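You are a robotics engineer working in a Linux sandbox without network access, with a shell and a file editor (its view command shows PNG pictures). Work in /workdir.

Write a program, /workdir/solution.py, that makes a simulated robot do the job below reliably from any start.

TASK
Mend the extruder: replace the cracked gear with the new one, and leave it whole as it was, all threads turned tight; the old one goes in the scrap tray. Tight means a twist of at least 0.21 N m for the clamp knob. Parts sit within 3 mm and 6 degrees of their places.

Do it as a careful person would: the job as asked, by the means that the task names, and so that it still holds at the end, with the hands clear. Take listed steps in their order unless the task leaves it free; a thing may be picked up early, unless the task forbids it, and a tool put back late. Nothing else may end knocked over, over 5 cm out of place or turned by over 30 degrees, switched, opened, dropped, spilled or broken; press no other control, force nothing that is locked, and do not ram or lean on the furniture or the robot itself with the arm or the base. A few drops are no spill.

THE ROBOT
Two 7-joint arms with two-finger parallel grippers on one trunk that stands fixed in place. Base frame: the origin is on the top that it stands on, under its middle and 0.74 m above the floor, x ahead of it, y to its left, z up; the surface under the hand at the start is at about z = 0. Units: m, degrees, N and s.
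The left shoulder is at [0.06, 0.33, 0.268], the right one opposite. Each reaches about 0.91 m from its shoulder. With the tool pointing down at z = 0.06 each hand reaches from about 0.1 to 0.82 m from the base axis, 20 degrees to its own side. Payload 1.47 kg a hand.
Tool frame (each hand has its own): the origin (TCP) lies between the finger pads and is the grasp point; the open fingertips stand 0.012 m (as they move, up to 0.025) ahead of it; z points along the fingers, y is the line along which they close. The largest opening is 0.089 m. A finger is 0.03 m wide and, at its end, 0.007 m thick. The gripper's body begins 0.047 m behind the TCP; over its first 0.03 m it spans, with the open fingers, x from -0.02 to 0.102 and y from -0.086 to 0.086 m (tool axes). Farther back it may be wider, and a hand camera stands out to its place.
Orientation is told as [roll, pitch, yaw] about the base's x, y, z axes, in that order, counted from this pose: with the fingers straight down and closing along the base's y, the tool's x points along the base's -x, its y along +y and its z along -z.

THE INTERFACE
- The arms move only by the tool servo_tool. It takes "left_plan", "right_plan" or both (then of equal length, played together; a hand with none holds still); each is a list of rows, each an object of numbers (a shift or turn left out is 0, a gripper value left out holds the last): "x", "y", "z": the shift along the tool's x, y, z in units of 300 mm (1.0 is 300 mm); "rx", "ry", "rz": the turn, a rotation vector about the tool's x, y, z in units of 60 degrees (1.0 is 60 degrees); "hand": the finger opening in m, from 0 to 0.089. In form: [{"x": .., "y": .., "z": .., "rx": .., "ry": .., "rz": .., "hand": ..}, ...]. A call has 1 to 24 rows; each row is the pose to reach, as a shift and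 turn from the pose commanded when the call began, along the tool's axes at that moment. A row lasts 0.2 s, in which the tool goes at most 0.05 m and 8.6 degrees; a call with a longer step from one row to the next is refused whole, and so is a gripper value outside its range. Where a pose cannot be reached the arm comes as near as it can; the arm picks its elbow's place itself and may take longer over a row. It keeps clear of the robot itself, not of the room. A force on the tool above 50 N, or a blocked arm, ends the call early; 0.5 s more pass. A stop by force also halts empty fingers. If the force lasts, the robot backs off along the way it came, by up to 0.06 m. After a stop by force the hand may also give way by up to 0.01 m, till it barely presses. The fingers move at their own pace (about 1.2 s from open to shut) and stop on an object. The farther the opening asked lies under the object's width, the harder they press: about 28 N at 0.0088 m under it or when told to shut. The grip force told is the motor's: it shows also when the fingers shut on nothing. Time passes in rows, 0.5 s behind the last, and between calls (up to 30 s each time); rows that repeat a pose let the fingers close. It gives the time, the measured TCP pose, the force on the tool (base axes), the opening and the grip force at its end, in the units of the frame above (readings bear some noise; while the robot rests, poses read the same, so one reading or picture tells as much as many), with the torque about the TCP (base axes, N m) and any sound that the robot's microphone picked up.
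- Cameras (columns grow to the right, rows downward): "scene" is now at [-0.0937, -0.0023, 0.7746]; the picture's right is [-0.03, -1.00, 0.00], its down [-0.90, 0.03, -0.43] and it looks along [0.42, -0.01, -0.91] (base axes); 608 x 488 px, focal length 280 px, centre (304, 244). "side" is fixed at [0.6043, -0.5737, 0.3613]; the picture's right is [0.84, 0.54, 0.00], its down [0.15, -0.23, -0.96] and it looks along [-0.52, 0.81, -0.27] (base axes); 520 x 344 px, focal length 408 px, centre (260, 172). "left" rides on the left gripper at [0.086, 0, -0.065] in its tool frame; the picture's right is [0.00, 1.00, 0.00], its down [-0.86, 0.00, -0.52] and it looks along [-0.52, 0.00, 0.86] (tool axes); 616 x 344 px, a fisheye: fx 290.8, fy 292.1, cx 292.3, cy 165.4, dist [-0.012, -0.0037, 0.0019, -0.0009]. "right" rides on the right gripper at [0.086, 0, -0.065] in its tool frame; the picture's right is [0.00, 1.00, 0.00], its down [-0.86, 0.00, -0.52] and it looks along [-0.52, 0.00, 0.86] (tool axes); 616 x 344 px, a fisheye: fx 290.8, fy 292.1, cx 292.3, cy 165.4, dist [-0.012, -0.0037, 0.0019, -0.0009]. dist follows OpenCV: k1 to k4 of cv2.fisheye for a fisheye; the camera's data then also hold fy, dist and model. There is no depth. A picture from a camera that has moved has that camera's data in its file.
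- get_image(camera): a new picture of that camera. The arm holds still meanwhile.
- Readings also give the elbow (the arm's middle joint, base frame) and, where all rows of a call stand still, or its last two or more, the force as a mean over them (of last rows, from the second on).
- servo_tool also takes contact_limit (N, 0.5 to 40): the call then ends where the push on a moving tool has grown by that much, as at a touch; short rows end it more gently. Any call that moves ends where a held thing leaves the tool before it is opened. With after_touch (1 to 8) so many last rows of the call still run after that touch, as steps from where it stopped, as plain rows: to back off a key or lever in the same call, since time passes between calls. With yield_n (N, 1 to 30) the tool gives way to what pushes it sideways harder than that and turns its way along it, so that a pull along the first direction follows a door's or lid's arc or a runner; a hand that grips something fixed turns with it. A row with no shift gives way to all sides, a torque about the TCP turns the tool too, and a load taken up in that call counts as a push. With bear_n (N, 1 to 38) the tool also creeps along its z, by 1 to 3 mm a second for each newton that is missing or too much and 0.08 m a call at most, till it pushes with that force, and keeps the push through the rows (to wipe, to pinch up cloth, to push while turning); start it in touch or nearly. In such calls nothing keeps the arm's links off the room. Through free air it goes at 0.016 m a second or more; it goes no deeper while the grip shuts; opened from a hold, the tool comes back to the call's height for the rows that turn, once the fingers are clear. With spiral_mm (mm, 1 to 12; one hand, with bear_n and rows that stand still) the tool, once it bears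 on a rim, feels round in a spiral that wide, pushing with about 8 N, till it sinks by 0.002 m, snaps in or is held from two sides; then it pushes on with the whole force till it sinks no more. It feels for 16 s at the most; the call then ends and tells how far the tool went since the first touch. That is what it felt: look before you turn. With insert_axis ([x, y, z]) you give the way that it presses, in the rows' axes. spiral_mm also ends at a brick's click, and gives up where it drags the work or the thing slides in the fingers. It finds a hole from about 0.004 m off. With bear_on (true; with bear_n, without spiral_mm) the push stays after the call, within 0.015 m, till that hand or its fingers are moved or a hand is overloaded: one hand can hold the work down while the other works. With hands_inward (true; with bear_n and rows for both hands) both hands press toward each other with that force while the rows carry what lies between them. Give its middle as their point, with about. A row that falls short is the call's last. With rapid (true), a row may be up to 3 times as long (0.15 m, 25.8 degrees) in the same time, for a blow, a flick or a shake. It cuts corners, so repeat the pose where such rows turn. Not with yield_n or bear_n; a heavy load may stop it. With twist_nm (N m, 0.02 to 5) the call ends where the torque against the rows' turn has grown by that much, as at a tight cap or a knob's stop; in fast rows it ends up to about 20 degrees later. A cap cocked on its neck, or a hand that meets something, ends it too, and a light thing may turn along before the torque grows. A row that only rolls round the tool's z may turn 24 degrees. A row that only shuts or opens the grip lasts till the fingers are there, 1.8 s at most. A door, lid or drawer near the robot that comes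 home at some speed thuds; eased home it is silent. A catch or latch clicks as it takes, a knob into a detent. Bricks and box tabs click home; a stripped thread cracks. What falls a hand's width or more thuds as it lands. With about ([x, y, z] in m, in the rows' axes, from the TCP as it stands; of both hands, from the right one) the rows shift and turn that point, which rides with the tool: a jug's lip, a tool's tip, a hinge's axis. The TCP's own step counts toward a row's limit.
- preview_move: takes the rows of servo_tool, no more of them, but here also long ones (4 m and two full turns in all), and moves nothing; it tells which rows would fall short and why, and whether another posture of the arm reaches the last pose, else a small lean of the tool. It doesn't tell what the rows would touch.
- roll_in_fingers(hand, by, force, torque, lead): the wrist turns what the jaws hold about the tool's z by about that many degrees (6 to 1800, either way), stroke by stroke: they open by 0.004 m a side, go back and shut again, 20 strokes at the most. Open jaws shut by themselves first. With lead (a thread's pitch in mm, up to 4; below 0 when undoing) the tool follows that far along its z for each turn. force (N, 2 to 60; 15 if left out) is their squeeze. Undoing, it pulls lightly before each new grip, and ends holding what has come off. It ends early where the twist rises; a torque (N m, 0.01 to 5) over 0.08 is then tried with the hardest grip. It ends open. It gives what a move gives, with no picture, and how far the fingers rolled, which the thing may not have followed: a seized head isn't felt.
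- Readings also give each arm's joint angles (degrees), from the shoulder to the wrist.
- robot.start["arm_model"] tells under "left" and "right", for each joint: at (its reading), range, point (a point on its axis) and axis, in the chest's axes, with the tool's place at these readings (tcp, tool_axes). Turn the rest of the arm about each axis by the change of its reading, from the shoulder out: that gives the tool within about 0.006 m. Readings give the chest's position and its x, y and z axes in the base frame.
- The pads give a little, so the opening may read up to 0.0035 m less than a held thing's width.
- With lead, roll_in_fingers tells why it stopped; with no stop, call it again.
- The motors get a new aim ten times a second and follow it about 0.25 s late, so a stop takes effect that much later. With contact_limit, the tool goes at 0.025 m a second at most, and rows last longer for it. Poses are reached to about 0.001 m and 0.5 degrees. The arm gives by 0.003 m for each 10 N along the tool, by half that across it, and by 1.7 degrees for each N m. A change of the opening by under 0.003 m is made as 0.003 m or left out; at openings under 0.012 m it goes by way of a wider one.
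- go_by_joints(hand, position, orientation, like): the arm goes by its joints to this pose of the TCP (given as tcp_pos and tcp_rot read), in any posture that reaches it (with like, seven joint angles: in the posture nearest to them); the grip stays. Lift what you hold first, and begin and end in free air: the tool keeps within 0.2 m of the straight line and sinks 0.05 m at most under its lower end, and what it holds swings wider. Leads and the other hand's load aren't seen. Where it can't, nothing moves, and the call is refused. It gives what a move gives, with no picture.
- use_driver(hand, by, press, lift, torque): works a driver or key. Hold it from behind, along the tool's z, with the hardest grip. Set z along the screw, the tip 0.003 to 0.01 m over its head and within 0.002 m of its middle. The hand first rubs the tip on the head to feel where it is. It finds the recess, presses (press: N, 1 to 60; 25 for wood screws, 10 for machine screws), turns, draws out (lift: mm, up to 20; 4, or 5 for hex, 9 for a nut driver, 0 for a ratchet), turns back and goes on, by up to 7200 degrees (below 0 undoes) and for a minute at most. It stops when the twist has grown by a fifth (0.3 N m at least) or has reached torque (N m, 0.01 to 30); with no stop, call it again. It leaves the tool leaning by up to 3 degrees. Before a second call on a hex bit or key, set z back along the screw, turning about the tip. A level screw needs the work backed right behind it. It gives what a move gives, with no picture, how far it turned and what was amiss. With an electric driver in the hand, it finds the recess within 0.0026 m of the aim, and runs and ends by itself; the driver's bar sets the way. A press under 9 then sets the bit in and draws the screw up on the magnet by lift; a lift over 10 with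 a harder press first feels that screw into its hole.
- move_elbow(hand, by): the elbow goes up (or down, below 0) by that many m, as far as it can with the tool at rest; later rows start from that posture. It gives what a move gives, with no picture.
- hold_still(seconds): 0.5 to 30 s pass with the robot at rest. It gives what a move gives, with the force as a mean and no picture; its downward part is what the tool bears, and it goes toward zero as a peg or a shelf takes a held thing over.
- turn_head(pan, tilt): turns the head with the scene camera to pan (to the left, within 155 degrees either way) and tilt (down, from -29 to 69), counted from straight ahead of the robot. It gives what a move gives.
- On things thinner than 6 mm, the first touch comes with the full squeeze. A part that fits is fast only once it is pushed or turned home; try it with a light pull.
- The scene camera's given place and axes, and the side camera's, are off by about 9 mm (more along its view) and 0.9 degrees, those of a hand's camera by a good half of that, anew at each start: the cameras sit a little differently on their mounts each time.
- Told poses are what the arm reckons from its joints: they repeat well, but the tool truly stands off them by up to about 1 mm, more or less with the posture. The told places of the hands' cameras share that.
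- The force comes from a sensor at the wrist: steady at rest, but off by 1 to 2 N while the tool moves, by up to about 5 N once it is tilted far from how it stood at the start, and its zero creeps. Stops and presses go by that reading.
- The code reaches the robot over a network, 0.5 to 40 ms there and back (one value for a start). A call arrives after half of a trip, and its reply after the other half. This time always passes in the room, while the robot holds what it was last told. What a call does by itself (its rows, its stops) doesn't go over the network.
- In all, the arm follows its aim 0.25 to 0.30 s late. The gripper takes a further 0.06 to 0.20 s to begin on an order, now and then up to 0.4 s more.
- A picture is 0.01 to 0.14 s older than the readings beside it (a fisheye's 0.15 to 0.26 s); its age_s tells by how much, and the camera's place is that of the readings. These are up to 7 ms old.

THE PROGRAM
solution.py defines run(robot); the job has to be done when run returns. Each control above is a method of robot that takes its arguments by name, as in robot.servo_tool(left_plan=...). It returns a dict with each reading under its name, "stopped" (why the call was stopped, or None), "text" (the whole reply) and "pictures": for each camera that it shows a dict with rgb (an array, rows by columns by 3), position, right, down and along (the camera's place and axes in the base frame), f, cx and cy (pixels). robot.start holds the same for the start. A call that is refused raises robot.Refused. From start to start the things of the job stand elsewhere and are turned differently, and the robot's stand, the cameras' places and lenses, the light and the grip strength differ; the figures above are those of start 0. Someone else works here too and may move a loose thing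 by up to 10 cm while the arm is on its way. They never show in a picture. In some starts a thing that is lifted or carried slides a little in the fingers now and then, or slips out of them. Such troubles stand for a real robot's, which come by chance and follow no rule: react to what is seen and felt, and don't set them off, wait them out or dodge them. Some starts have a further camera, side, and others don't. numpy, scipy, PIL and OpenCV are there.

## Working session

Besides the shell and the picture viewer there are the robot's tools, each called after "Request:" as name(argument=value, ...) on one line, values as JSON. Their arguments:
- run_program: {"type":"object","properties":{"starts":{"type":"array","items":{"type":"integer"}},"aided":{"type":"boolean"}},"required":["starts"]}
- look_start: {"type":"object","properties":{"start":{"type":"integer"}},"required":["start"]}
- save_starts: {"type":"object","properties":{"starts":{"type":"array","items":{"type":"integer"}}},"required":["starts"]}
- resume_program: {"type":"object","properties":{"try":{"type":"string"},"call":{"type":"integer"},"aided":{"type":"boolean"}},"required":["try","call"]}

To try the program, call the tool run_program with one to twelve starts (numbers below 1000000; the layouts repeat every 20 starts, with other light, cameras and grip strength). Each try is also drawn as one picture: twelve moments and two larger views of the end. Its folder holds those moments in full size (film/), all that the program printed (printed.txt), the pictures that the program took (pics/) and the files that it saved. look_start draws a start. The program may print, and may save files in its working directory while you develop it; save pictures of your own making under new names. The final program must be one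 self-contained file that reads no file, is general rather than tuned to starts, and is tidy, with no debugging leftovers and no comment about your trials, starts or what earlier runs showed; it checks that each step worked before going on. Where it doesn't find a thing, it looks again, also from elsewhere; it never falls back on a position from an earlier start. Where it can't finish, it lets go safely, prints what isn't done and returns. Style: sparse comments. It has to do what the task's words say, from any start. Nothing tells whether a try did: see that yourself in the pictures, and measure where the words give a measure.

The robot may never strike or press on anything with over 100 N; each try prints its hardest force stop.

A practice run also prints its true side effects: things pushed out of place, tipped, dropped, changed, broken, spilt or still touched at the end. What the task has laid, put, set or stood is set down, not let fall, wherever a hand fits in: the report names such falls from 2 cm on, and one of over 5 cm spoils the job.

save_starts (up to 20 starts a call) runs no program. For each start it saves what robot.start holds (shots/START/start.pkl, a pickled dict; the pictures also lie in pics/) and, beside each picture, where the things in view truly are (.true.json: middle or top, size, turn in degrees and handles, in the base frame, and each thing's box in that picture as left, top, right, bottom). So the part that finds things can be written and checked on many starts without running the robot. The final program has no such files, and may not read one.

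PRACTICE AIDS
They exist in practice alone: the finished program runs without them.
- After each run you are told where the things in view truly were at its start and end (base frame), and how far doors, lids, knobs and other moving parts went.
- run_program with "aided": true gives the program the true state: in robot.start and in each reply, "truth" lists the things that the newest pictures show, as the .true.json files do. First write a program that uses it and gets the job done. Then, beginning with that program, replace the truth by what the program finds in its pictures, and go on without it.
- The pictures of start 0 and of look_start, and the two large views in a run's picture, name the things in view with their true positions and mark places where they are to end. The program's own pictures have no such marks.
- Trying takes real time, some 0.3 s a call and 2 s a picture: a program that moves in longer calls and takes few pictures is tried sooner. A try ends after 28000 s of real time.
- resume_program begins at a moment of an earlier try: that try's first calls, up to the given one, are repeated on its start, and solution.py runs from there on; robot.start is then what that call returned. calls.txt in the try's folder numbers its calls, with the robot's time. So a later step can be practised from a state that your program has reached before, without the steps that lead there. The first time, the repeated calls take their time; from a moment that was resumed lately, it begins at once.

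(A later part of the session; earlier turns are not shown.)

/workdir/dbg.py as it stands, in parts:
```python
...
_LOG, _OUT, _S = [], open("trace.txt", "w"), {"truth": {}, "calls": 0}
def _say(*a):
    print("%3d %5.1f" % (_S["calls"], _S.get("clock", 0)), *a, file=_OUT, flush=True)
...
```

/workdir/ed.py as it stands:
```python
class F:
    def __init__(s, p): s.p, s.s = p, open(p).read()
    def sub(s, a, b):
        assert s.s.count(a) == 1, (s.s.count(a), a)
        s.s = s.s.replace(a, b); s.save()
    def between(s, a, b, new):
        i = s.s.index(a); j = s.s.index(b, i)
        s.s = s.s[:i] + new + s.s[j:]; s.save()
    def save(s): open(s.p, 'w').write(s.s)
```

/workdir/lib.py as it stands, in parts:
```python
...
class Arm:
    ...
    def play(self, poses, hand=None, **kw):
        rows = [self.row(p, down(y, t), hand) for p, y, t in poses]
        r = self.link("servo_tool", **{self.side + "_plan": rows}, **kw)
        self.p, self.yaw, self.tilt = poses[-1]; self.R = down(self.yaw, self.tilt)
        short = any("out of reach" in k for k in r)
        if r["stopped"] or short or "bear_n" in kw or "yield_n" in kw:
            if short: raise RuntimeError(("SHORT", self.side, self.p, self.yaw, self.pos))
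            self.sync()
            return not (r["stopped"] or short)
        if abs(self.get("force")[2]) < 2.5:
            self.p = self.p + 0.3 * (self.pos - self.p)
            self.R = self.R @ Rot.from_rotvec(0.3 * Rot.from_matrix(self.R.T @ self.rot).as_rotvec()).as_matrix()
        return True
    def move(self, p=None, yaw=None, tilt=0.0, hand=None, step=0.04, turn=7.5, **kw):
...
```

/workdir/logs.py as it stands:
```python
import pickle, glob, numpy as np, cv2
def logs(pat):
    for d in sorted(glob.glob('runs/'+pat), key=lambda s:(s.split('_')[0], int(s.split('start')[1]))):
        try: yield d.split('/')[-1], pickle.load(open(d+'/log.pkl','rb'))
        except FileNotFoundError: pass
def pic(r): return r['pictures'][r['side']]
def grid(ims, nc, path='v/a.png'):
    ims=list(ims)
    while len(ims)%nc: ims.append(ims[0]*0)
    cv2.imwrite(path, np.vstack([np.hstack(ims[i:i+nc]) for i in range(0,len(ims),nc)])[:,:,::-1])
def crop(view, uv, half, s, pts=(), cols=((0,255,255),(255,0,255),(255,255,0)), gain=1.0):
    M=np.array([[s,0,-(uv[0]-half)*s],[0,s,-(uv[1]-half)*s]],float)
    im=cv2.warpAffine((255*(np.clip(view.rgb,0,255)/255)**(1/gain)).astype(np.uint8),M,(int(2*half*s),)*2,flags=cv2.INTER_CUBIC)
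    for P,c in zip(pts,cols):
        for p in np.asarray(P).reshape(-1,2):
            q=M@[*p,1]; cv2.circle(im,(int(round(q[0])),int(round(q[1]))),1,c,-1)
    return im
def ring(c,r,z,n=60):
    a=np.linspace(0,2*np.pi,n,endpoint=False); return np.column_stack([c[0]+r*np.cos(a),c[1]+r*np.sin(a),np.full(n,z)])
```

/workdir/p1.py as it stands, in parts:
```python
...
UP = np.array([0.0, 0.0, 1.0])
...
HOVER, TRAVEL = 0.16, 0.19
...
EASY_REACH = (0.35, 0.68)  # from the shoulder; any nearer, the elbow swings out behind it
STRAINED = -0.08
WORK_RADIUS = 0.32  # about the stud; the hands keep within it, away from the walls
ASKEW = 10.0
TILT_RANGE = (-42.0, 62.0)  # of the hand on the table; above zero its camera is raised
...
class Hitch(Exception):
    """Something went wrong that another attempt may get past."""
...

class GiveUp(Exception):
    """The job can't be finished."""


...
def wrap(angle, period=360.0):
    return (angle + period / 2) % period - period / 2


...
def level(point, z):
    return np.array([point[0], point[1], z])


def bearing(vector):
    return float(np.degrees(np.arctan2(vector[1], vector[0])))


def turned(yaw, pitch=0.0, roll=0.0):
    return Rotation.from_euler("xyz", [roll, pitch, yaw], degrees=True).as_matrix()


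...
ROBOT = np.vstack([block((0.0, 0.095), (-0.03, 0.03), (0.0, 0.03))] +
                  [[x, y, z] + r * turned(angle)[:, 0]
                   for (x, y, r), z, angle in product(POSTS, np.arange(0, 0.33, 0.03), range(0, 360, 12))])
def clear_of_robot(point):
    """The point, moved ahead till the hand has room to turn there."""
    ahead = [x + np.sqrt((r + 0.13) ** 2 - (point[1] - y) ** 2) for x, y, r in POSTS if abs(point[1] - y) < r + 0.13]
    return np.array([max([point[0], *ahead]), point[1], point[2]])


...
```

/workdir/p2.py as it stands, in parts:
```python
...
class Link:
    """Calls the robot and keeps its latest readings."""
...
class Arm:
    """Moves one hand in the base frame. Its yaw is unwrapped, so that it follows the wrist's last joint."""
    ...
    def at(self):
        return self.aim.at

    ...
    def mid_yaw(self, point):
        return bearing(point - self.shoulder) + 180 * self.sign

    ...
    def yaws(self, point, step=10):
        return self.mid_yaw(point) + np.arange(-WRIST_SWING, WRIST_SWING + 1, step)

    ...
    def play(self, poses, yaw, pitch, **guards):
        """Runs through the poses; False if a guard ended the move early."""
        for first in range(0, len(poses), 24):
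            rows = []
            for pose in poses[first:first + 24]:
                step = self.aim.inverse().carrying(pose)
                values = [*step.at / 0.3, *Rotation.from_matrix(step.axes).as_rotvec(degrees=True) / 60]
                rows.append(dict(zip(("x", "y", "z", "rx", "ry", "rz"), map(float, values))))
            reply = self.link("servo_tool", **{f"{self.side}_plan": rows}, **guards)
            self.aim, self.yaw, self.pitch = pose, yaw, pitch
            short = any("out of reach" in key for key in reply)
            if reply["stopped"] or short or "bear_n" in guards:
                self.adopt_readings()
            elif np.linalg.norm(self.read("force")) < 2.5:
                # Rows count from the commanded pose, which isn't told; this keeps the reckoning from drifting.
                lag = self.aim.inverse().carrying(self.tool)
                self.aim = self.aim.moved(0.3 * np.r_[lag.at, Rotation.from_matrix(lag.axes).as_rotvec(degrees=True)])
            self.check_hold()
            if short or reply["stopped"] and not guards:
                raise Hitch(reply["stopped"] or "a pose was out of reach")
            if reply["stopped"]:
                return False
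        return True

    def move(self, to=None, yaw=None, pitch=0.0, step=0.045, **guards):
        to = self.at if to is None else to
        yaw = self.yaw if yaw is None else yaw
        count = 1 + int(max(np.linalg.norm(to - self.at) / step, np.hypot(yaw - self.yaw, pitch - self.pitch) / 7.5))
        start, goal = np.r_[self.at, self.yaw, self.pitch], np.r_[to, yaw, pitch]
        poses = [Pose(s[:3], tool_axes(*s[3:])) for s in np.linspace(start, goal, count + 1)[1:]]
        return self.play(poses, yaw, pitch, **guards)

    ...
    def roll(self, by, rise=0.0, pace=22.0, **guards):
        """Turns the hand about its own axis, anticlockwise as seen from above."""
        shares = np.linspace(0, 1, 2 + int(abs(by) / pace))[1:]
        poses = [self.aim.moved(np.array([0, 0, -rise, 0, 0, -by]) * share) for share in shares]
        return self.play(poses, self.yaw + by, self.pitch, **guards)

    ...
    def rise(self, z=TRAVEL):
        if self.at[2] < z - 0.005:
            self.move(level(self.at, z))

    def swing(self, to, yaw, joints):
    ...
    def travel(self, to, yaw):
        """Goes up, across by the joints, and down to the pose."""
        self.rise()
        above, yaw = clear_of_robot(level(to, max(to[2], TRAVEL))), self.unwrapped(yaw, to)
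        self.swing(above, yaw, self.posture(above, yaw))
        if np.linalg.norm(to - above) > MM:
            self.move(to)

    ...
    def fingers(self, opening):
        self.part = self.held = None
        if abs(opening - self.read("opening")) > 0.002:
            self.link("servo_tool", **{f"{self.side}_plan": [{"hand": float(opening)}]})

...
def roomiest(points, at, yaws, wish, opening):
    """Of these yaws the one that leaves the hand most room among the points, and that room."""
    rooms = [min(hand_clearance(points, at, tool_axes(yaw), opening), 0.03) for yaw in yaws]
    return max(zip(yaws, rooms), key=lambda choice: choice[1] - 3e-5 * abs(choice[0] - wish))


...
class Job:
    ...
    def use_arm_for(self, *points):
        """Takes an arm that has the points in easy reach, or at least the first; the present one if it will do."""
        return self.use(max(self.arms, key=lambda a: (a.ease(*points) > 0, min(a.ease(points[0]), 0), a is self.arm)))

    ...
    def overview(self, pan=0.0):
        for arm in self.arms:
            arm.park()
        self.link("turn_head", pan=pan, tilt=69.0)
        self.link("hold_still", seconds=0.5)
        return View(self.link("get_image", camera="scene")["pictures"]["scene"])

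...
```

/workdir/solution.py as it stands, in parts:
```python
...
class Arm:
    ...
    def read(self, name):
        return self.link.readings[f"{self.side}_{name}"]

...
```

```bash
cd /workdir && cat > t.py <<'E'
from logs import *
import os
for n,L in logs('0[123]*'):
    src=open(f'runs/{n}/solution.py').read()
    if '_drop' in src or 'topple' in src.split('development trace')[-1]: continue
    last={}
    if not isinstance(L,list): continue
    for e in L:
        if not isinstance(e,dict) or 'who' not in e: continue
        for o in e.get('truth') or []:
            if 'centre' not in o: continue
            k=o['name']; c=np.array(o['centre'])
            if k in last and 'stepper' not in k and c[2]<0.03 and last[k][0][2]<0.03 and np.linalg.norm((c-last[k][0])[:2])>0.02 and e['call']-last[k][1]<12:
                print(n,k,last[k][0],'->',c,round(float(np.linalg.norm((c-last[k][0])[:2])),3),e['who'][-3:])
            last[k]=(c,e['call'])
E
python3 t.py
```

```text
020_start0 new gear [ 0.21  -0.185  0.012] -> [ 0.299 -0.227  0.012] 0.098 ['put_on', 'pick', 'look']
021_start1 clamp knob [ 0.376 -0.084  0.007] -> [ 0.452 -0.038  0.007] 0.089 ['put_on', 'pick', 'look']
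021_start6 cracked gear [0.361 0.079 0.012] -> [0.331 0.121 0.012] 0.052 ['scrap_old_gear', 'pick', 'look']
025_start16 gear guard [ 0.474 -0.104  0.004] -> [ 0.513 -0.044  0.004] 0.072 ['put_on', 'pick', 'look']
026_start8 gear guard [ 0.372 -0.155  0.004] -> [ 0.456 -0.112  0.004] 0.094 ['cycle', 'pick', 'look']
026_start14 clamp knob [0.46  0.018 0.007] -> [0.481 0.077 0.007] 0.063 ['cycle', 'pick', 'look']
035_start6 new gear [ 0.252 -0.201  0.012] -> [ 0.296 -0.266  0.012] 0.078 ['put_on', 'pick', 'look']
036_start29 clamp knob [ 0.49  -0.013  0.007] -> [0.47  0.058 0.007] 0.074 ['put_on', 'pick', 'look']
```

```bash
cd /workdir && cat > exp5.py <<'E'


_posture = Arm.posture
def _sw(self, point, yaw):
    q = _posture(self, point, yaw)
    s = float(np.clip(_S["gain"] * (q[0] - 70), 0, 70)) * (q[1] > -5)
    q[0] -= s; q[2] += s
    return q
Arm.posture = _sw
def _exp(self):
    self.overview()
    for gain in (0, 5):
        _S["gain"] = gain
        for p in [(0.016, -0.149), (0.12, -0.17), (0.09, -0.13), (0.15, -0.22), (0.12, -0.06), (0.11, 0.1), (0.14, 0.15), (0.17, -0.26)]:
            place = np.array([*p, 0.0]); arm = self.use_arm_for(place); stage = "view"
            try:
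                above = clear_of_robot(level(place, HOVER))
                facing = min(arm.yaws(above)[4:-4], key=lambda yaw: abs(wrap(yaw - 180)))
                arm.travel(above, facing - 45); arm.roll(90); stage = "rise"; arm.rise(); stage = "hover"
                yaw, room = roomiest(ROBOT, place + UP * 0.036, arm.yaws(place), arm.mid_yaw(place), 0.04)
                arm.travel(level(place, HOVER), yaw); stage = "down"; arm.fingers(0.04)
                arm.move(level(place, 0.08)); stage = "up"; arm.move(level(place, 0.155)); arm.move(clear_of_robot(arm.at)); arm.rise(); stage = "ok"
            except Hitch as e:
                stage += " FAILED " + str(e)[:40]
            _say("RES", gain, p, arm.side, stage, arm.read("joint angles"))
            try: arm.move(np.array([0.3, arm.at[1] * 0.5, max(arm.at[2], 0.16)]))
            except Hitch as e: _say("RES stuck", e)
    return True
Job.steps = lambda self: [("exp", lambda: _exp(self))]
E
cat p1.py p2.py dbg.py exp5.py > solution.py
```

```text
(no output)
```

Request:
run_program(starts=[8], aided=true)

```text
start 8: the program ran to its end; ended at 257 s after 185 calls; force stops 0; side effects: none; picture: runs/039_start8/film.png
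truly, at the start (base frame, m): new gear middle [0.424, -0.035, 0.012], turned -65.0 degrees; gear guard middle [0.32, 0.039, 0.088], turned -90.0 degrees; clamp knob middle [0.32, 0.018, 0.099], turned -90.0 degrees; cracked gear middle [0.32, 0.018, 0.072], turned -82.0 degrees; scrap top [0.33, 0.23, 0.004], turned -90.0 degrees; scrap tray middle [0.33, 0.23, 0.014], turned -90.0 degrees; wireless module middle [0.375, -0.31, 0.007], turned -84.0 degrees; stepper driver middle [0.31, -0.315, 0.012], turned 90.0 degrees; stepper driver middle [0.25, -0.315, 0.012], turned 0.0 degrees; stepper driver middle [0.37, -0.375, 0.012], turned -78.0 degrees; stepper driver middle [0.31, -0.375, 0.012], turned -98.0 degrees
truly, at the end (base frame, m): new gear middle [0.424, -0.035, 0.012], turned -65.0 degrees; gear guard middle [0.32, 0.039, 0.088], turned -90.0 degrees; clamp knob middle [0.32, 0.018, 0.099], turned -90.0 degrees; cracked gear middle [0.32, 0.018, 0.072], turned -82.0 degrees; scrap top [0.33, 0.23, 0.004], turned -90.0 degrees; stepper driver middle [0.31, -0.315, 0.012], turned 90.0 degrees; stepper driver middle [0.25, -0.315, 0.012], turned 0.0 degrees; wireless module middle [0.375, -0.31, 0.007], turned -84.0 degrees; stepper driver middle [0.31, -0.375, 0.012], turned -98.0 degrees; stepper driver middle [0.25, -0.375, 0.012], turned -90.0 degrees; stepper driver middle [0.37, -0.375, 0.012], turned -78.0 degrees; scrap tray middle [0.33, 0.23, 0.014], turned -90.0 degrees
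The extruder is mended.
```

```bash
cd /workdir && grep -E "RES|STOP" runs/039_start8/trace.txt | cut -c1-170
```

```text
 16  24.1 RES 0 (0.016, -0.149) left ok [66.8, 5.3, 14.1, 117.4, -1.6, 57.4, -43.7]
 27  37.1 RES 0 (0.12, -0.17) left ok [74.6, 10.3, 2.6, 110.8, -0.9, 58.9, 124.6]
 38  50.9 RES 0 (0.09, -0.13) left ok [66.4, 1.1, 16.3, 122.2, -0.3, 56.5, 26.7]
 49  63.0 RES 0 (0.15, -0.22) left ok [71.9, 21.5, 1.7, 95.0, -0.6, 63.5, 123.1]
 60  77.1 RES 0 (0.12, -0.06) left ok [70.9, -9.5, 2.8, 133.7, 0.6, 55.7, 21.8]
 73  96.8 RES 0 (0.11, 0.1) right ok [78.7, -3.4, -0.4, 127.4, -0.2, 56.0, 4.9]
 84 110.5 RES 0 (0.14, 0.15) right ok [75.6, 5.4, 4.8, 117.0, -0.6, 57.5, 10.0]
 96 127.5 RES 0 (0.17, -0.26) left ok [71.6, 30.7, 1.4, 81.3, -0.8, 68.0, 103.6]
103 138.7 RES 5 (0.016, -0.149) left hover FAILED a pose was out of reach [31.3, 8.2, 51.6, 117.4, -7.8, 57.6, -38.4]
114 153.4 RES 5 (0.12, -0.17) left ok [46.7, 11.8, 32.3, 110.9, -7.4, 59.1, 128.8]
125 167.4 RES 5 (0.09, -0.13) left ok [21.6, 2.4, 61.5, 122.2, -2.3, 56.6, 28.1]
136 181.0 RES 5 (0.15, -0.22) left ok [61.4, 22.3, 14.2, 95.1, -5.9, 63.4, 126.5]
147 196.2 RES 5 (0.12, -0.06) left ok [67.4, -9.5, 6.2, 133.8, 1.2, 55.6, 21.5]
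159 216.8 RES 5 (0.11, 0.1) right ok [36.1, -4.4, 41.4, 127.2, 3.5, 56.1, 2.1]
170 231.1 RES 5 (0.14, 0.15) right ok [36.2, 7.7, 45.7, 116.9, -6.5, 57.9, 14.8]
182 252.6 RES 5 (0.17, -0.26) left ok [65.5, 31.2, 9.5, 81.0, -5.3, 68.2, 106.1]
```

```bash
cd /workdir && cat > t.py <<'E'
from ed import F
a=F('p1.py'); b=F('p2.py')
a.sub('''class GiveUp(Exception):''','''class OutOfReach(Hitch):
    """A move fell short."""


class GiveUp(Exception):''')
a.sub('STRAINED = -0.08\n','STRAINED = -0.08\nMID_REACH = np.array([0.32, 0.0, 0.0])\n')
b.sub('''            if short or reply["stopped"] and not guards:
                raise Hitch(reply["stopped"] or "a pose was out of reach")
            if reply["stopped"]:
                return False
''','''            if short:
                raise OutOfReach("a pose was out of reach")
            if reply["stopped"] and not guards:
                raise Hitch(reply["stopped"])
            if reply["stopped"]:
                return False
''')
b.sub('''        if self.at[2] < z - 0.005:
            self.move(level(self.at, z))
''','''        """Lifts the hand: straight up if the arm can, else at a slant towards the open."""
        if self.at[2] < z - 0.005:
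            try:
                self.move(level(self.at, z))
            except OutOfReach:
                aside = turned(bearing(MID_REACH - self.at))[:, 0] * 0.05
                self.move(level(self.at + aside, z), step=0.01, contact_limit=5)
''')
e=F('exp5.py')
e.sub('for gain in (0, 5):','for gain in (0,):')
e.sub('arm.travel(above, facing - 45); arm.roll(90)','arm.travel(above, facing + 45 * arm.sign); arm.roll(-90 * arm.sign)')
E
python3 t.py; cat p1.py p2.py dbg.py exp5.py > solution.py
```

```text
(no output)
```

Request:
run_program(starts=[8], aided=true)

```text
start 8: the program ran to its end; ended at 139 s after 99 calls; force stops 0; side effects: none; picture: runs/040_start8/film.png
truly, at the start (base frame, m): new gear middle [0.424, -0.035, 0.012], turned -65.0 degrees; gear guard middle [0.32, 0.039, 0.088], turned -90.0 degrees; clamp knob middle [0.32, 0.018, 0.099], turned -90.0 degrees; cracked gear middle [0.32, 0.018, 0.072], turned -82.0 degrees; scrap top [0.33, 0.23, 0.004], turned -90.0 degrees; scrap tray middle [0.33, 0.23, 0.014], turned -90.0 degrees; wireless module middle [0.375, -0.31, 0.007], turned -84.0 degrees; stepper driver middle [0.31, -0.315, 0.012], turned 90.0 degrees; stepper driver middle [0.25, -0.315, 0.012], turned 0.0 degrees; stepper driver middle [0.37, -0.375, 0.012], turned -78.0 degrees; stepper driver middle [0.31, -0.375, 0.012], turned -98.0 degrees
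truly, at the end (base frame, m): new gear middle [0.424, -0.035, 0.012], turned -65.0 degrees; gear guard middle [0.32, 0.039, 0.088], turned -90.0 degrees; clamp knob middle [0.32, 0.018, 0.099], turned -90.0 degrees; cracked gear middle [0.32, 0.018, 0.072], turned -82.0 degrees; scrap top [0.33, 0.23, 0.004], turned -90.0 degrees; stepper driver middle [0.31, -0.315, 0.012], turned 90.0 degrees; stepper driver middle [0.25, -0.315, 0.012], turned 0.0 degrees; wireless module middle [0.375, -0.31, 0.007], turned -84.0 degrees; stepper driver middle [0.31, -0.375, 0.012], turned -98.0 degrees; stepper driver middle [0.25, -0.375, 0.012], turned -90.0 degrees; stepper driver middle [0.37, -0.375, 0.012], turned -78.0 degrees; scrap tray middle [0.33, 0.23, 0.014], turned -90.0 degrees
The extruder is mended.
```

```bash
cd /workdir && grep -E "RES|STOP|HITCH" runs/040_start8/trace.txt | cut -c1-170
```

```text
 16  25.8 RES 0 (0.016, -0.149) left ok [72.4, 5.2, 8.2, 117.3, -0.8, 57.5, -44.2]
 27  42.3 RES 0 (0.12, -0.17) left ok [71.6, 10.1, 5.5, 111.0, -1.0, 58.9, 124.4]
 38  55.1 RES 0 (0.09, -0.13) left ok [64.2, 1.2, 18.7, 122.0, -0.6, 56.8, 27.0]
 49  70.4 RES 0 (0.15, -0.22) left ok [72.4, 21.6, 1.1, 94.9, -0.6, 63.6, 123.0]
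 60  81.9 RES 0 (0.12, -0.06) left ok [69.2, -9.5, 4.5, 133.7, 0.9, 55.7, 22.1]
 73 101.7 RES 0 (0.11, 0.1) right ok [69.4, -3.4, 8.7, 127.4, 0.6, 55.9, 4.3]
 84 115.5 RES 0 (0.14, 0.15) right ok [75.7, 5.5, 4.7, 117.0, -0.6, 57.5, 10.1]
 96 135.0 RES 0 (0.17, -0.26) left ok [71.0, 30.8, 2.0, 81.2, -1.0, 67.9, 103.9]
```

```bash
cd /workdir && cat p1.py p2.py > solution.py && cat >> solution.py <<'E'


def run(robot):
    link = Link(robot)
    link("hold_still", seconds=0.5)
    arm = Arm(link, "left")
    print(arm.read("tcp_pos"), arm.read("tcp_rot"), arm.read("joint angles"), arm.read("elbow"))
    print(link("preview_move", left_plan=[{"z": -0.1}])["text"][:600])
    try:
        arm.rise()
    except Hitch as e:
        print("HITCH", e)
    print([(k, v) for k, v in link.readings.items() if "reach" in k], arm.read("tcp_pos"), arm.read("joint angles"))
E
```

```text
(no output)
```

Request:
resume_program(try="038_start1", call=327, aided=true)

```text
start 1: the program ran to its end; ended at 413 s after 4 calls; force stops 0; side effects: none; picture: runs/041_start1/film.png
truly, at the start (base frame, m): new gear middle [0.277, -0.291, 0.012], turned -83.0 degrees; gear guard middle [0.27, -0.111, 0.088], turned -90.0 degrees; clamp knob middle [0.27, -0.132, 0.099], turned -90.0 degrees; cracked gear middle [0.27, -0.132, 0.072], turned -82.0 degrees; scrap top [0.28, 0.08, 0.004], turned -90.0 degrees; wireless module middle [0.325, -0.46, 0.007], turned -84.0 degrees; scrap tray middle [0.28, 0.08, 0.014], turned -90.0 degrees; stepper driver middle [0.32, -0.525, 0.012], turned -78.0 degrees; stepper driver middle [0.26, -0.465, 0.012], turned 90.0 degrees; stepper driver middle [0.26, -0.525, 0.012], turned -98.0 degrees; stepper driver middle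 [0.2, -0.465, 0.012], turned 0.0 degrees; leaflet middle [0.549, -0.71, 0.133], turned -90.0 degrees; stepper driver middle [0.2, -0.525, 0.012], turned -90.0 degrees
truly, at the end (base frame, m): new gear middle [0.016, -0.149, 0.012], turned -76.0 degrees; gear guard middle [0.152, -0.204, 0.004], turned -129.0 degrees; clamp knob middle [0.739, -0.172, 0.008], turned -54.0 degrees; cracked gear middle [0.281, 0.081, 0.016], turned -178.0 degrees; scrap top [0.28, 0.08, 0.004], turned -90.0 degrees; scrap tray middle [0.28, 0.08, 0.014], turned -90.0 degrees; stepper driver middle [0.2, -0.465, 0.012], turned 0.0 degrees; stepper driver middle [0.26, -0.465, 0.012], turned 90.0 degrees; wireless module middle [0.325, -0.46, 0.007], turned -84.0 degrees; stepper driver middle [0.2, -0.525, 0.012], turned -90.0 degrees
[0.1389, -0.1488, 0.1602] [0.0, 0.1, 136.4] [73.6, 7.3, 7.2, 119.9, -1.2, 52.7, 37.9] [0.079, 0.243, 0.5519]
left hand would fall short: row 1 (row 1: the arm would meet the other arm; short by 0.027 m and 0.0 degrees; no clear posture reaches the last pose from here; it does with the tool turned by [-15.0, 0.0, 0.0] degrees about the base axes)
[('left hand out of reach, approached as far as the arm can', 'row 1 (row 1: the arm would meet the other arm; short by 0.027 m and 0.0 degrees)')] [0.1781, -0.1167, 0.19] [70.1, 0.8, 5.1, 122.5, -0.1, 56.6, 31.7]
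```

```bash
cd /workdir && cat p1.py p2.py > solution.py && cp p1.py p1_v4.py && cp p2.py p2_v4.py && python3 -c "import solution" && awk 'length>120' solution.py | wc -l && wc -l solution.py && grep -nE "open\(|pickle|truth|print\(|#" solution.py | grep -v -- "-----" ; sed -n 1,62p solution.py; sed -n '/def calibrate/,/def interpret/p' solution.py
```

```text
0
1267 solution.py
20:GUARD_OFFSET, PIN_OFFSET = 0.021, 0.039  # from the guard's middle to its two holes
24:TORQUE_SOUGHT, TORQUE_ENOUGH = 0.31, 0.25  # N m
26:CARRY = 0.118  # height of a carried part's underside
29:TIPS = 0.025  # from the grasp point to the fingertips
31:EASY_REACH = (0.35, 0.68)  # from the shoulder; any nearer, the elbow swings out behind it
34:WORK_RADIUS = 0.32  # about the stud; the hands keep within it, away from the walls
36:TILT_RANGE = (-42.0, 62.0)  # of the hand on the table; above zero its camera is raised
165:# The bare extruder, from the stud's foot towards the guard's pin.
172:# The head's mast and the arms' columns: x, y and radius.
546:                # Rows count from the commanded pose, which isn't told; this keeps the reckoning from drifting.
1197:                print(f"Trying again: {error}")
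1258:        print("The extruder is mended.")
1260:        print(f"Stopped: {why}. Not done: {'; '.join(name for name, _ in steps)}.")
1267:            print(f"The hand is not clear yet: {why}")
"""Replaces the extruder's cracked gear.

Knob, guard and old gear come off; the new gear, the guard and the knob go back on.
Parts are found by colour and measured by fitting their outlines to the hand camera's pictures.
Lengths are in metres and angles in degrees.
"""
from collections import namedtuple
from itertools import product

import cv2
import numpy as np
from scipy.optimize import least_squares
from scipy.spatial.transform import Rotation

MM = 0.001
UP = np.array([0.0, 0.0, 1.0])

DECK, STUD_TOP = 0.060, 0.100
GUARD_SEAT, KNOB_SEAT, KNOB_LOOSE = 0.084, 0.092, 0.099
GUARD_OFFSET, PIN_OFFSET = 0.021, 0.039  # from the guard's middle to its two holes
TRAY_FLOOR, TRAY_RIM = 0.004, 0.028
PITCH = 0.00125
TOOTH = 15.0
TORQUE_SOUGHT, TORQUE_ENOUGH = 0.31, 0.25  # N m

CARRY = 0.118  # height of a carried part's underside
HOVER, TRAVEL = 0.16, 0.19
WIDE_OPEN = 0.089
TIPS = 0.025  # from the grasp point to the fingertips
WRIST_SWING, WRIST_LIMIT = 130.0, 165.0
EASY_REACH = (0.35, 0.68)  # from the shoulder; any nearer, the elbow swings out behind it
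STRAINED = -0.08
MID_REACH = np.array([0.32, 0.0, 0.0])
WORK_RADIUS = 0.32  # about the stud; the hands keep within it, away from the walls
ASKEW = 10.0
TILT_RANGE = (-42.0, 62.0)  # of the hand on the table; above zero its camera is raised
TRIES = 12


class Hitch(Exception):
    """Something went wrong that another attempt may get past."""


class Missed(Hitch):
    """The fingers did not get hold of a part."""


class OutOfReach(Hitch):
    """A move fell short."""


class GiveUp(Exception):
    """The job can't be finished."""


# ---------------------------------------------------------------- geometry

def wrap(angle, period=360.0):
    return (angle + period / 2) % period - period / 2


def apart(a, b):
    def calibrate(self, arm):
        """Views the knob and the guard from four sides; that gives the camera's mount and their poses."""
        self.use(arm)
        arm.mount, arm.bias = np.zeros(6), np.zeros(3)

        def look_from(at, turn, aside, z, go):
            yaw = arm.mid_yaw(at) + turn + self.jitter.uniform(-10, 10)
            go(arm.viewpoint(level(at + tool_axes(yaw)[:, 1] * aside, z)), yaw)
            return arm.look()

        views = [look_from(self.where[KNOB].at, 115, 0.0, TRAVEL, arm.travel)]
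        rough = views[0].knob_on_guard()
        if not rough:
            raise Hitch("the knob was not seen on the guard")
        for side in ((40, 0.035, 0.165), (-40, -0.04, 0.18), (-115, 0.0, 0.145)):
            views.append(look_from(rough.at, *side, arm.move))
        mount, at = rough_mount(views, KNOB, rough.at)
        knob = Pose(at, rough.axes)
        guard = Pose(level(knob.point([GUARD_OFFSET, 0, 0]), GUARD_SEAT), rough.axes)
        things = [(KNOB, knob, spread(2, 2)), (GUARD, guard, spread(2, 2, yaw=3))]
        poses, shares, arm.mount = fit(views, things, mount)
        if min(shares) < 0.4:
            raise Hitch("the extruder's outline did not fit")
        return poses

    def measure_extruder(self):
        """Places the stud, and brings both arms to agree on it."""
        rough, places = self.where[KNOB].at, [pose.at for pose in self.where.values()]
        second, first = sorted(self.arms, key=lambda arm: (arm.ease(*places) > 0, arm.ease(rough)))
        other_knob = self.calibrate(second)[0] if second.ease(rough) > STRAINED else None
        knob, guard = self.calibrate(first)
        if other_knob:
            second.bias = knob.at - other_knob.at
        self.stud = Pose(level(knob.at, 0.0), guard.axes)
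        gear = Pose(level(knob.at, DECK), guard.axes)
        self.seat = {KNOB: knob, GUARD: guard, OLD_GEAR: gear, NEW_GEAR: gear}
        self.where.update({KNOB: knob, GUARD: guard, OLD_GEAR: gear})
        self.fixed = np.vstack([self.fixed, self.stud.point(EXTRUDER)])

    def in_bounds(self, place):
        reachable = max(arm.ease(clear_of_robot(place)) for arm in self.arms) > STRAINED
        return reachable and apart(place, self.stud.at) < WORK_RADIUS

    def sighted(self, views, part):
        return [at for view in views for at, _ in view.sightings(part, 0.0) if self.in_bounds(at)]

    def places_to_look(self, part):
        if part in self.where:
            yield self.where[part].at
        for pan in (0.0, 30.0, -30.0):
            yield from self.sighted([self.overview(pan)], part)[:2]
        for angle in range(0, 360, 60):
            yield self.stud.at + turned(angle)[:, 0] * 0.13

    def locate(self, part, *then):
        """Measures a part's pose from two sides; the arm is chosen to reach the further places too."""
        for place in self.places_to_look(part):
            for _ in range(3):
                if place is None or not self.in_bounds(place):
                    break
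                pose, place = self.inspect(part, place, then)
                if pose:
                    self.where[part] = pose
                    return pose
        raise GiveUp(f"the {part.name} was not found")

    def inspect(self, part, place, then):
        """The part's pose if it lies about here, else a better place to look at, if there is one."""
        arm = self.use_arm_for(place, *then)
        arm.rise()
        arm.fingers(WIDE_OPEN)
        above = clear_of_robot(level(place, max(HOVER, place[2] + 0.075)))
        yaws = arm.yaws(above)[4:-4]
        if apart(above, place) > 0.02:
            facing = min(yaws, key=lambda yaw: abs(wrap(yaw - 180)))
        else:
            facing, _ = roomiest(self.obstacles(part), place + UP * part.grip, yaws, arm.yaw, part.width + 0.02)
        facing += self.jitter.uniform(-8, 8)
        views = []
        for yaw in sorted((facing - 45, facing + 45), key=lambda y: abs(y - arm.yaw)):
            if views:
                arm.roll(yaw - arm.yaw)
            else:
                arm.travel(above, yaw)
            views.append(arm.look())
        roughs = [pose for pose in triangulate(views, part) if self.in_bounds(pose.at)][:3]
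        known = [pose for pose in (self.seat.get(part), self.where.get(part)) if pose and apart(pose.at, place) < 0.04]
        starts = known + [pose for pose in roughs if apart(pose.at, place) < 0.05]
        roughs = [pose for pose in roughs if apart(pose.at, place) < 0.05] or roughs
        pose, share = None, 0.0
        if starts:
            pose, share = best_fit(views, part, starts, spread(3, 3, 3, 10, 10, 0 if part is KNOB else 5))
        if roughs and share < 0.4 and apart(roughs[0].at, place) > 0.02:
            return None, roughs[0].at
        if roughs and roughs[0].at[2] < DECK - 0.01 and (share < 0.75 or pose.lean > 15):
            toppled, miss = fit_silhouette(views, part, roughs[0])
            if miss < 2.0 and (share < 0.4 or 25 < toppled.lean < 155):
                return toppled, None
        if share >= 0.4:
            return self.interpret(views, part, pose, share), None
        return None, next((at for at in self.sighted(views, part) if apart(at, place) > 0.02), None)

    def interpret(self, views, part, pose, share):
```

Request:
run_program(starts=[100,101,102,103,104,105,106,107,108,109])

```text
start 100: the program ran to its end; ended at 537 s after 399 calls; force stops 0; side effects: none; picture: runs/042_start100/film.png
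truly, at the start (base frame, m): new gear middle [0.21, -0.185, 0.012], turned 141.0 degrees; gear guard middle [0.27, 0.039, 0.088], turned -90.0 degrees; clamp knob middle [0.27, 0.018, 0.099], turned -90.0 degrees; cracked gear middle [0.27, 0.018, 0.072], turned -82.0 degrees; scrap top [0.28, 0.23, 0.004], turned -90.0 degrees; scrap tray middle [0.28, 0.23, 0.014], turned -90.0 degrees; wireless module middle [0.325, -0.31, 0.007], turned -84.0 degrees; stepper driver middle [0.26, -0.315, 0.012], turned 90.0 degrees; stepper driver middle [0.2, -0.315, 0.012], turned 0.0 degrees
truly, at the end (base frame, m): new gear middle [0.27, 0.018, 0.072], turned 141.0 degrees; gear guard middle [0.269, 0.04, 0.088], turned -90.0 degrees; clamp knob middle [0.27, 0.018, 0.099], turned 27.0 degrees; cracked gear middle [0.28, 0.232, 0.016], turned -93.0 degrees; scrap top [0.28, 0.23, 0.004], turned -90.0 degrees; scrap tray middle [0.28, 0.23, 0.014], turned -90.0 degrees; stepper driver middle [0.26, -0.315, 0.012], turned 90.0 degrees; wireless module middle [0.325, -0.31, 0.007], turned -84.0 degrees; stepper driver middle [0.2, -0.315, 0.012], turned 0.0 degrees; stepper driver middle [0.26, -0.375, 0.012], turned -98.0 degrees; stepper driver middle [0.32, -0.375, 0.012], turned -78.0 degrees; stepper driver middle [0.2, -0.375, 0.012], turned -90.0 degrees
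The extruder is mended.

start 101: the program ran to its end; ended at 625 s after 463 calls; force stops 0; side effects: none; picture: runs/042_start101/film.png
truly, at the start (base frame, m): new gear middle [0.277, -0.291, 0.012], turned -83.0 degrees; gear guard middle [0.27, -0.111, 0.088], turned -90.0 degrees; clamp knob middle [0.27, -0.132, 0.099], turned -90.0 degrees; cracked gear middle [0.27, -0.132, 0.072], turned -82.0 degrees; scrap top [0.28, 0.08, 0.004], turned -90.0 degrees; wireless module middle [0.325, -0.46, 0.007], turned -84.0 degrees; stepper driver middle [0.26, -0.465, 0.012], turned 90.0 degrees; stepper driver middle [0.32, -0.525, 0.012], turned -78.0 degrees; scrap tray middle [0.28, 0.08, 0.014], turned -90.0 degrees; stepper driver middle [0.26, -0.525, 0.012], turned -98.0 degrees; stepper driver middle [0.2, -0.465, 0.012], turned 0.0 degrees; stepper driver middle [0.2, -0.525, 0.012], turned -90.0 degrees; leaflet middle [0.549, -0.71, 0.133], turned -90.0 degrees
truly, at the end (base frame, m): new gear middle [0.27, -0.132, 0.072], turned -54.0 degrees; gear guard middle [0.271, -0.111, 0.088], turned -90.0 degrees; clamp knob middle [0.27, -0.132, 0.099], turned 91.0 degrees; cracked gear middle [0.28, 0.081, 0.016], turned -59.0 degrees; scrap top [0.28, 0.08, 0.004], turned -90.0 degrees; scrap tray middle [0.28, 0.08, 0.014], turned -90.0 degrees; stepper driver middle [0.26, -0.465, 0.012], turned 90.0 degrees; wireless module middle [0.325, -0.46, 0.007], turned -84.0 degrees; stepper driver middle [0.2, -0.465, 0.012], turned 0.0 degrees; stepper driver middle [0.26, -0.525, 0.012], turned -98.0 degrees; stepper driver middle [0.32, -0.525, 0.012], turned -78.0 degrees; stepper driver middle [0.2, -0.525, 0.012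], turned -90.0 degrees
Trying again: the new gear left the fingers
The extruder is mended.

start 102: the program ran to its end; ended at 607 s after 435 calls; force stops 0; side effects: none; picture: runs/042_start102/film.png
truly, at the start (base frame, m): new gear middle [0.176, -0.201, 0.012], turned -35.0 degrees; gear guard middle [0.22, -0.011, 0.088], turned -90.0 degrees; clamp knob middle [0.22, -0.032, 0.099], turned -90.0 degrees; cracked gear middle [0.22, -0.032, 0.072], turned -82.0 degrees; scrap top [0.23, 0.18, 0.004], turned -90.0 degrees; wireless module middle [0.275, -0.36, 0.007], turned -84.0 degrees; scrap tray middle [0.23, 0.18, 0.014], turned -90.0 degrees; stepper driver middle [0.27, -0.425, 0.012], turned -78.0 degrees; stepper driver middle [0.21, -0.365, 0.012], turned 90.0 degrees; stepper driver middle [0.21, -0.425, 0.012], turned -98.0 degrees; stepper driver middle [0.15, -0.365, 0.012], turned 0.0 degrees; stepper driver middle [0.15, -0.425, 0.012], turned -90.0 degrees; leaflet middle [0.499, -0.61, 0.133], turned -90.0 degrees
truly, at the end (base frame, m): new gear middle [0.22, -0.032, 0.072], turned -37.0 degrees; gear guard middle [0.221, -0.011, 0.088], turned -90.0 degrees; clamp knob middle [0.22, -0.032, 0.099], turned 87.0 degrees; cracked gear middle [0.231, 0.181, 0.016], turned -93.0 degrees; scrap top [0.23, 0.18, 0.004], turned -90.0 degrees; scrap tray middle [0.23, 0.18, 0.014], turned -90.0 degrees; stepper driver middle [0.21, -0.365, 0.012], turned 90.0 degrees; wireless module middle [0.275, -0.36, 0.007], turned -84.0 degrees; stepper driver middle [0.15, -0.365, 0.012], turned 0.0 degrees; stepper driver middle [0.21, -0.425, 0.012], turned -98.0 degrees; stepper driver middle [0.27, -0.425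, 0.012], turned -78.0 degrees; stepper driver middle [0.15, -0.425, 0.012], turned -90.0 degrees
The extruder is mended.

start 103: the program ran to its end; ended at 582 s after 430 calls; force stops 0; side effects: none; picture: runs/042_start103/film.png
truly, at the start (base frame, m): new gear middle [0.133, -0.007, 0.012], turned -173.0 degrees; gear guard middle [0.27, -0.061, 0.088], turned -90.0 degrees; clamp knob middle [0.27, -0.082, 0.099], turned -90.0 degrees; cracked gear middle [0.27, -0.082, 0.072], turned -82.0 degrees; scrap top [0.28, 0.13, 0.004], turned -90.0 degrees; scrap tray middle [0.28, 0.13, 0.014], turned -90.0 degrees; wireless module middle [0.325, -0.41, 0.007], turned -84.0 degrees; stepper driver middle [0.26, -0.415, 0.012], turned 90.0 degrees; stepper driver middle [0.32, -0.475, 0.012], turned -78.0 degrees; stepper driver middle [0.2, -0.415, 0.012], turned 0.0 degrees; stepper driver middle [0.26, -0.475, 0.012], turned -98.0 degrees
truly, at the end (base frame, m): new gear middle [0.27, -0.082, 0.072], turned -174.0 degrees; gear guard middle [0.27, -0.061, 0.088], turned -90.0 degrees; clamp knob middle [0.27, -0.082, 0.099], turned 91.0 degrees; cracked gear middle [0.281, 0.131, 0.016], turned -78.0 degrees; scrap top [0.28, 0.13, 0.004], turned -90.0 degrees; scrap tray middle [0.28, 0.13, 0.014], turned -90.0 degrees; stepper driver middle [0.26, -0.415, 0.012], turned 90.0 degrees; wireless module middle [0.325, -0.41, 0.007], turned -84.0 degrees; stepper driver middle [0.2, -0.415, 0.012], turned 0.0 degrees; stepper driver middle [0.26, -0.475, 0.012], turned -98.0 degrees; stepper driver middle [0.32, -0.475, 0.012], turned -78.0 degrees; stepper driver middle [0.2, -0.475, 0.012], turned -90.0 degrees
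The extruder is mended.

start 104: the program ran to its end; ended at 563 s after 406 calls; force stops 0; side effects: none; picture: runs/042_start104/film.png
truly, at the start (base frame, m): new gear middle [0.389, -0.048, 0.012], turned 151.0 degrees; gear guard middle [0.32, 0.089, 0.088], turned -90.0 degrees; clamp knob middle [0.32, 0.068, 0.099], turned -90.0 degrees; cracked gear middle [0.32, 0.068, 0.072], turned -82.0 degrees; scrap top [0.33, 0.28, 0.004], turned -90.0 degrees; wireless module middle [0.375, -0.26, 0.007], turned -84.0 degrees; stepper driver middle [0.31, -0.265, 0.012], turned 90.0 degrees; scrap tray middle [0.33, 0.28, 0.014], turned -90.0 degrees; stepper driver middle [0.25, -0.265, 0.012], turned 0.0 degrees; stepper driver middle [0.37, -0.325, 0.012], turned -78.0 degrees; stepper driver middle [0.31, -0.325, 0.012], turned -98.0 degrees; stepper driver middle [0.25, -0.325, 0.012], turned -90.0 degrees
truly, at the end (base frame, m): new gear middle [0.32, 0.068, 0.072], turned 157.0 degrees; gear guard middle [0.32, 0.09, 0.088], turned -90.0 degrees; clamp knob middle [0.32, 0.068, 0.099], turned 90.0 degrees; cracked gear middle [0.33, 0.28, 0.016], turned -78.0 degrees; scrap top [0.33, 0.28, 0.004], turned -90.0 degrees; scrap tray middle [0.33, 0.28, 0.014], turned -90.0 degrees; stepper driver middle [0.31, -0.265, 0.012], turned 90.0 degrees; wireless module middle [0.375, -0.26, 0.007], turned -84.0 degrees; stepper driver middle [0.25, -0.265, 0.012], turned 0.0 degrees; stepper driver middle [0.31, -0.325, 0.012], turned -98.0 degrees; stepper driver middle [0.37, -0.325, 0.012], turned -78.0 degrees; stepper driver middle [0.25, -0.325, 0.012], turned -90.0 degrees
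The extruder is mended.

start 105: the program ran to its end; ended at 553 s after 402 calls; force stops 0; side effects: none; picture: runs/042_start105/film.png
truly, at the start (base frame, m): new gear middle [0.263, -0.199, 0.012], turned -127.0 degrees; gear guard middle [0.27, 0.039, 0.088], turned -90.0 degrees; clamp knob middle [0.27, 0.018, 0.099], turned -90.0 degrees; cracked gear middle [0.27, 0.018, 0.072], turned -82.0 degrees; scrap top [0.28, 0.23, 0.004], turned -90.0 degrees; scrap tray middle [0.28, 0.23, 0.014], turned -90.0 degrees; wireless module middle [0.325, -0.31, 0.007], turned -84.0 degrees; stepper driver middle [0.26, -0.315, 0.012], turned 90.0 degrees; stepper driver middle [0.32, -0.375, 0.012], turned -78.0 degrees; stepper driver middle [0.2, -0.315, 0.012], turned 0.0 degrees; stepper driver middle [0.26, -0.375, 0.012], turned -98.0 degrees; stepper driver middle [0.2, -0.375, 0.012], turned -90.0 degrees
truly, at the end (base frame, m): new gear middle [0.27, 0.018, 0.072], turned -128.0 degrees; gear guard middle [0.27, 0.039, 0.088], turned -90.0 degrees; clamp knob middle [0.27, 0.018, 0.099], turned 28.0 degrees; cracked gear middle [0.28, 0.229, 0.016], turned -73.0 degrees; scrap top [0.28, 0.23, 0.004], turned -90.0 degrees; scrap tray middle [0.28, 0.23, 0.014], turned -90.0 degrees; stepper driver middle [0.26, -0.315, 0.012], turned 90.0 degrees; wireless module middle [0.325, -0.31, 0.007], turned -84.0 degrees; stepper driver middle [0.2, -0.315, 0.012], turned 0.0 degrees; stepper driver middle [0.26, -0.375, 0.012], turned -98.0 degrees; stepper driver middle [0.32, -0.375, 0.012], turned -78.0 degrees; stepper driver middle [0.2, -0.375, 0.012], turned -90.0 degrees
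The extruder is mended.

start 106: the program ran to its end; ended at 625 s after 466 calls; force stops 0; side effects: none; picture: runs/042_start106/film.png
truly, at the start (base frame, m): new gear middle [0.252, -0.201, 0.012], turned -70.0 degrees; gear guard middle [0.22, -0.061, 0.088], turned -90.0 degrees; clamp knob middle [0.22, -0.082, 0.099], turned -90.0 degrees; cracked gear middle [0.22, -0.082, 0.072], turned -82.0 degrees; scrap top [0.23, 0.13, 0.004], turned -90.0 degrees; wireless module middle [0.275, -0.41, 0.007], turned -84.0 degrees; stepper driver middle [0.27, -0.475, 0.012], turned -78.0 degrees; scrap tray middle [0.23, 0.13, 0.014], turned -90.0 degrees; stepper driver middle [0.21, -0.415, 0.012], turned 90.0 degrees; stepper driver middle [0.21, -0.475, 0.012], turned -98.0 degrees; stepper driver middle [0.15, -0.415, 0.012], turned 0.0 degrees; leaflet middle [0.499, -0.66, 0.133], turned -90.0 degrees; stepper driver middle [0.15, -0.475, 0.012], turned -90.0 degrees
truly, at the end (base frame, m): new gear middle [0.22, -0.082, 0.072], turned -69.0 degrees; gear guard middle [0.22, -0.061, 0.088], turned -90.0 degrees; clamp knob middle [0.22, -0.082, 0.099], turned 127.0 degrees; cracked gear middle [0.228, 0.132, 0.016], turned -49.0 degrees; scrap top [0.23, 0.13, 0.004], turned -90.0 degrees; scrap tray middle [0.23, 0.13, 0.014], turned -90.0 degrees; stepper driver middle [0.21, -0.415, 0.012], turned 90.0 degrees; wireless module middle [0.275, -0.41, 0.007], turned -84.0 degrees; stepper driver middle [0.15, -0.415, 0.012], turned 0.0 degrees; stepper driver middle [0.21, -0.475, 0.012], turned -98.0 degrees; stepper driver middle [0.27, -0.475, 0.012], turned -78.0 degrees; stepper driver middle [0.15, -0.475,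 0.012], turned -90.0 degrees
Trying again: the cracked gear is no longer where it was
The extruder is mended.

start 107: the program ran to its end; ended at 558 s after 398 calls; force stops 0; side effects: none; picture: runs/042_start107/film.png
truly, at the start (base frame, m): new gear middle [0.439, 0.0, 0.012], turned -104.0 degrees; gear guard middle [0.32, -0.111, 0.088], turned -90.0 degrees; clamp knob middle [0.32, -0.132, 0.099], turned -90.0 degrees; cracked gear middle [0.32, -0.132, 0.072], turned -82.0 degrees; scrap top [0.33, 0.08, 0.004], turned -90.0 degrees; wireless module middle [0.375, -0.46, 0.007], turned -84.0 degrees; stepper driver middle [0.31, -0.465, 0.012], turned 90.0 degrees; stepper driver middle [0.25, -0.465, 0.012], turned 0.0 degrees; scrap tray middle [0.33, 0.08, 0.014], turned -90.0 degrees; stepper driver middle [0.37, -0.525, 0.012], turned -78.0 degrees; stepper driver middle [0.31, -0.525, 0.012], turned -98.0 degrees; stepper driver middle [0.25, -0.525, 0.012], turned -90.0 degrees
truly, at the end (base frame, m): new gear middle [0.32, -0.132, 0.072], turned -99.0 degrees; gear guard middle [0.321, -0.111, 0.088], turned -90.0 degrees; clamp knob middle [0.32, -0.132, 0.099], turned 89.0 degrees; cracked gear middle [0.332, 0.079, 0.016], turned -75.0 degrees; scrap top [0.33, 0.08, 0.004], turned -90.0 degrees; scrap tray middle [0.33, 0.08, 0.014], turned -90.0 degrees; stepper driver middle [0.31, -0.465, 0.012], turned 90.0 degrees; wireless module middle [0.375, -0.46, 0.007], turned -84.0 degrees; stepper driver middle [0.25, -0.465, 0.012], turned 0.0 degrees; stepper driver middle [0.31, -0.525, 0.012], turned -98.0 degrees; stepper driver middle [0.37, -0.525, 0.012], turned -78.0 degrees; stepper driver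 middle [0.25, -0.525, 0.012], turned -90.0 degrees
The extruder is mended.

start 108: the program ran to its end; ended at 539 s after 394 calls; force stops 0; side effects: none; picture: runs/042_start108/film.png
truly, at the start (base frame, m): new gear middle [0.424, -0.035, 0.012], turned -65.0 degrees; gear guard middle [0.32, 0.039, 0.088], turned -90.0 degrees; clamp knob middle [0.32, 0.018, 0.099], turned -90.0 degrees; cracked gear middle [0.32, 0.018, 0.072], turned -82.0 degrees; scrap top [0.33, 0.23, 0.004], turned -90.0 degrees; scrap tray middle [0.33, 0.23, 0.014], turned -90.0 degrees; wireless module middle [0.375, -0.31, 0.007], turned -84.0 degrees; stepper driver middle [0.31, -0.315, 0.012], turned 90.0 degrees; stepper driver middle [0.25, -0.315, 0.012], turned 0.0 degrees; stepper driver middle [0.37, -0.375, 0.012], turned -78.0 degrees; stepper driver middle [0.31, -0.375, 0.012], turned -98.0 degrees; stepper driver middle [0.25, -0.375, 0.012], turned -90.0 degrees
truly, at the end (base frame, m): new gear middle [0.32, 0.018, 0.072], turned -69.0 degrees; gear guard middle [0.319, 0.039, 0.088], turned -90.0 degrees; clamp knob middle [0.32, 0.018, 0.099], turned 81.0 degrees; cracked gear middle [0.331, 0.23, 0.016], turned -81.0 degrees; scrap top [0.33, 0.23, 0.004], turned -90.0 degrees; scrap tray middle [0.33, 0.23, 0.014], turned -90.0 degrees; stepper driver middle [0.31, -0.315, 0.012], turned 90.0 degrees; wireless module middle [0.375, -0.31, 0.007], turned -84.0 degrees; stepper driver middle [0.25, -0.315, 0.012], turned 0.0 degrees; stepper driver middle [0.31, -0.375, 0.012], turned -98.0 degrees; stepper driver middle [0.37, -0.375, 0.012], turned -78.0 degrees; stepper driver middle [0.25, -0.375, 0.012], turned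 -90.0 degrees
The extruder is mended.

start 109: the program ran to its end; ended at 556 s after 402 calls; force stops 0; side effects: none; picture: runs/042_start109/film.png
truly, at the start (base frame, m): new gear middle [0.179, -0.073, 0.012], turned 66.0 degrees; gear guard middle [0.32, -0.011, 0.088], turned -90.0 degrees; clamp knob middle [0.32, -0.032, 0.099], turned -90.0 degrees; cracked gear middle [0.32, -0.032, 0.072], turned -82.0 degrees; scrap top [0.33, 0.18, 0.004], turned -90.0 degrees; scrap tray middle [0.33, 0.18, 0.014], turned -90.0 degrees; wireless module middle [0.375, -0.36, 0.007], turned -84.0 degrees; stepper driver middle [0.31, -0.365, 0.012], turned 90.0 degrees; stepper driver middle [0.25, -0.365, 0.012], turned 0.0 degrees; stepper driver middle [0.37, -0.425, 0.012], turned -78.0 degrees; stepper driver middle [0.31, -0.425, 0.012], turned -98.0 degrees; stepper driver middle [0.25, -0.425, 0.012], turned -90.0 degrees
truly, at the end (base frame, m): new gear middle [0.32, -0.032, 0.072], turned 66.0 degrees; gear guard middle [0.321, -0.012, 0.088], turned -90.0 degrees; clamp knob middle [0.32, -0.032, 0.099], turned 93.0 degrees; cracked gear middle [0.33, 0.18, 0.016], turned -78.0 degrees; scrap top [0.33, 0.18, 0.004], turned -90.0 degrees; scrap tray middle [0.33, 0.18, 0.014], turned -90.0 degrees; stepper driver middle [0.31, -0.365, 0.012], turned 90.0 degrees; wireless module middle [0.375, -0.36, 0.007], turned -84.0 degrees; stepper driver middle [0.25, -0.365, 0.012], turned 0.0 degrees; stepper driver middle [0.31, -0.425, 0.012], turned -98.0 degrees; stepper driver middle [0.37, -0.425, 0.012], turned -78.0 degrees; stepper driver middle [0.25, -0.425, 0.012], turned -90.0 degrees
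The extruder is mended.
```

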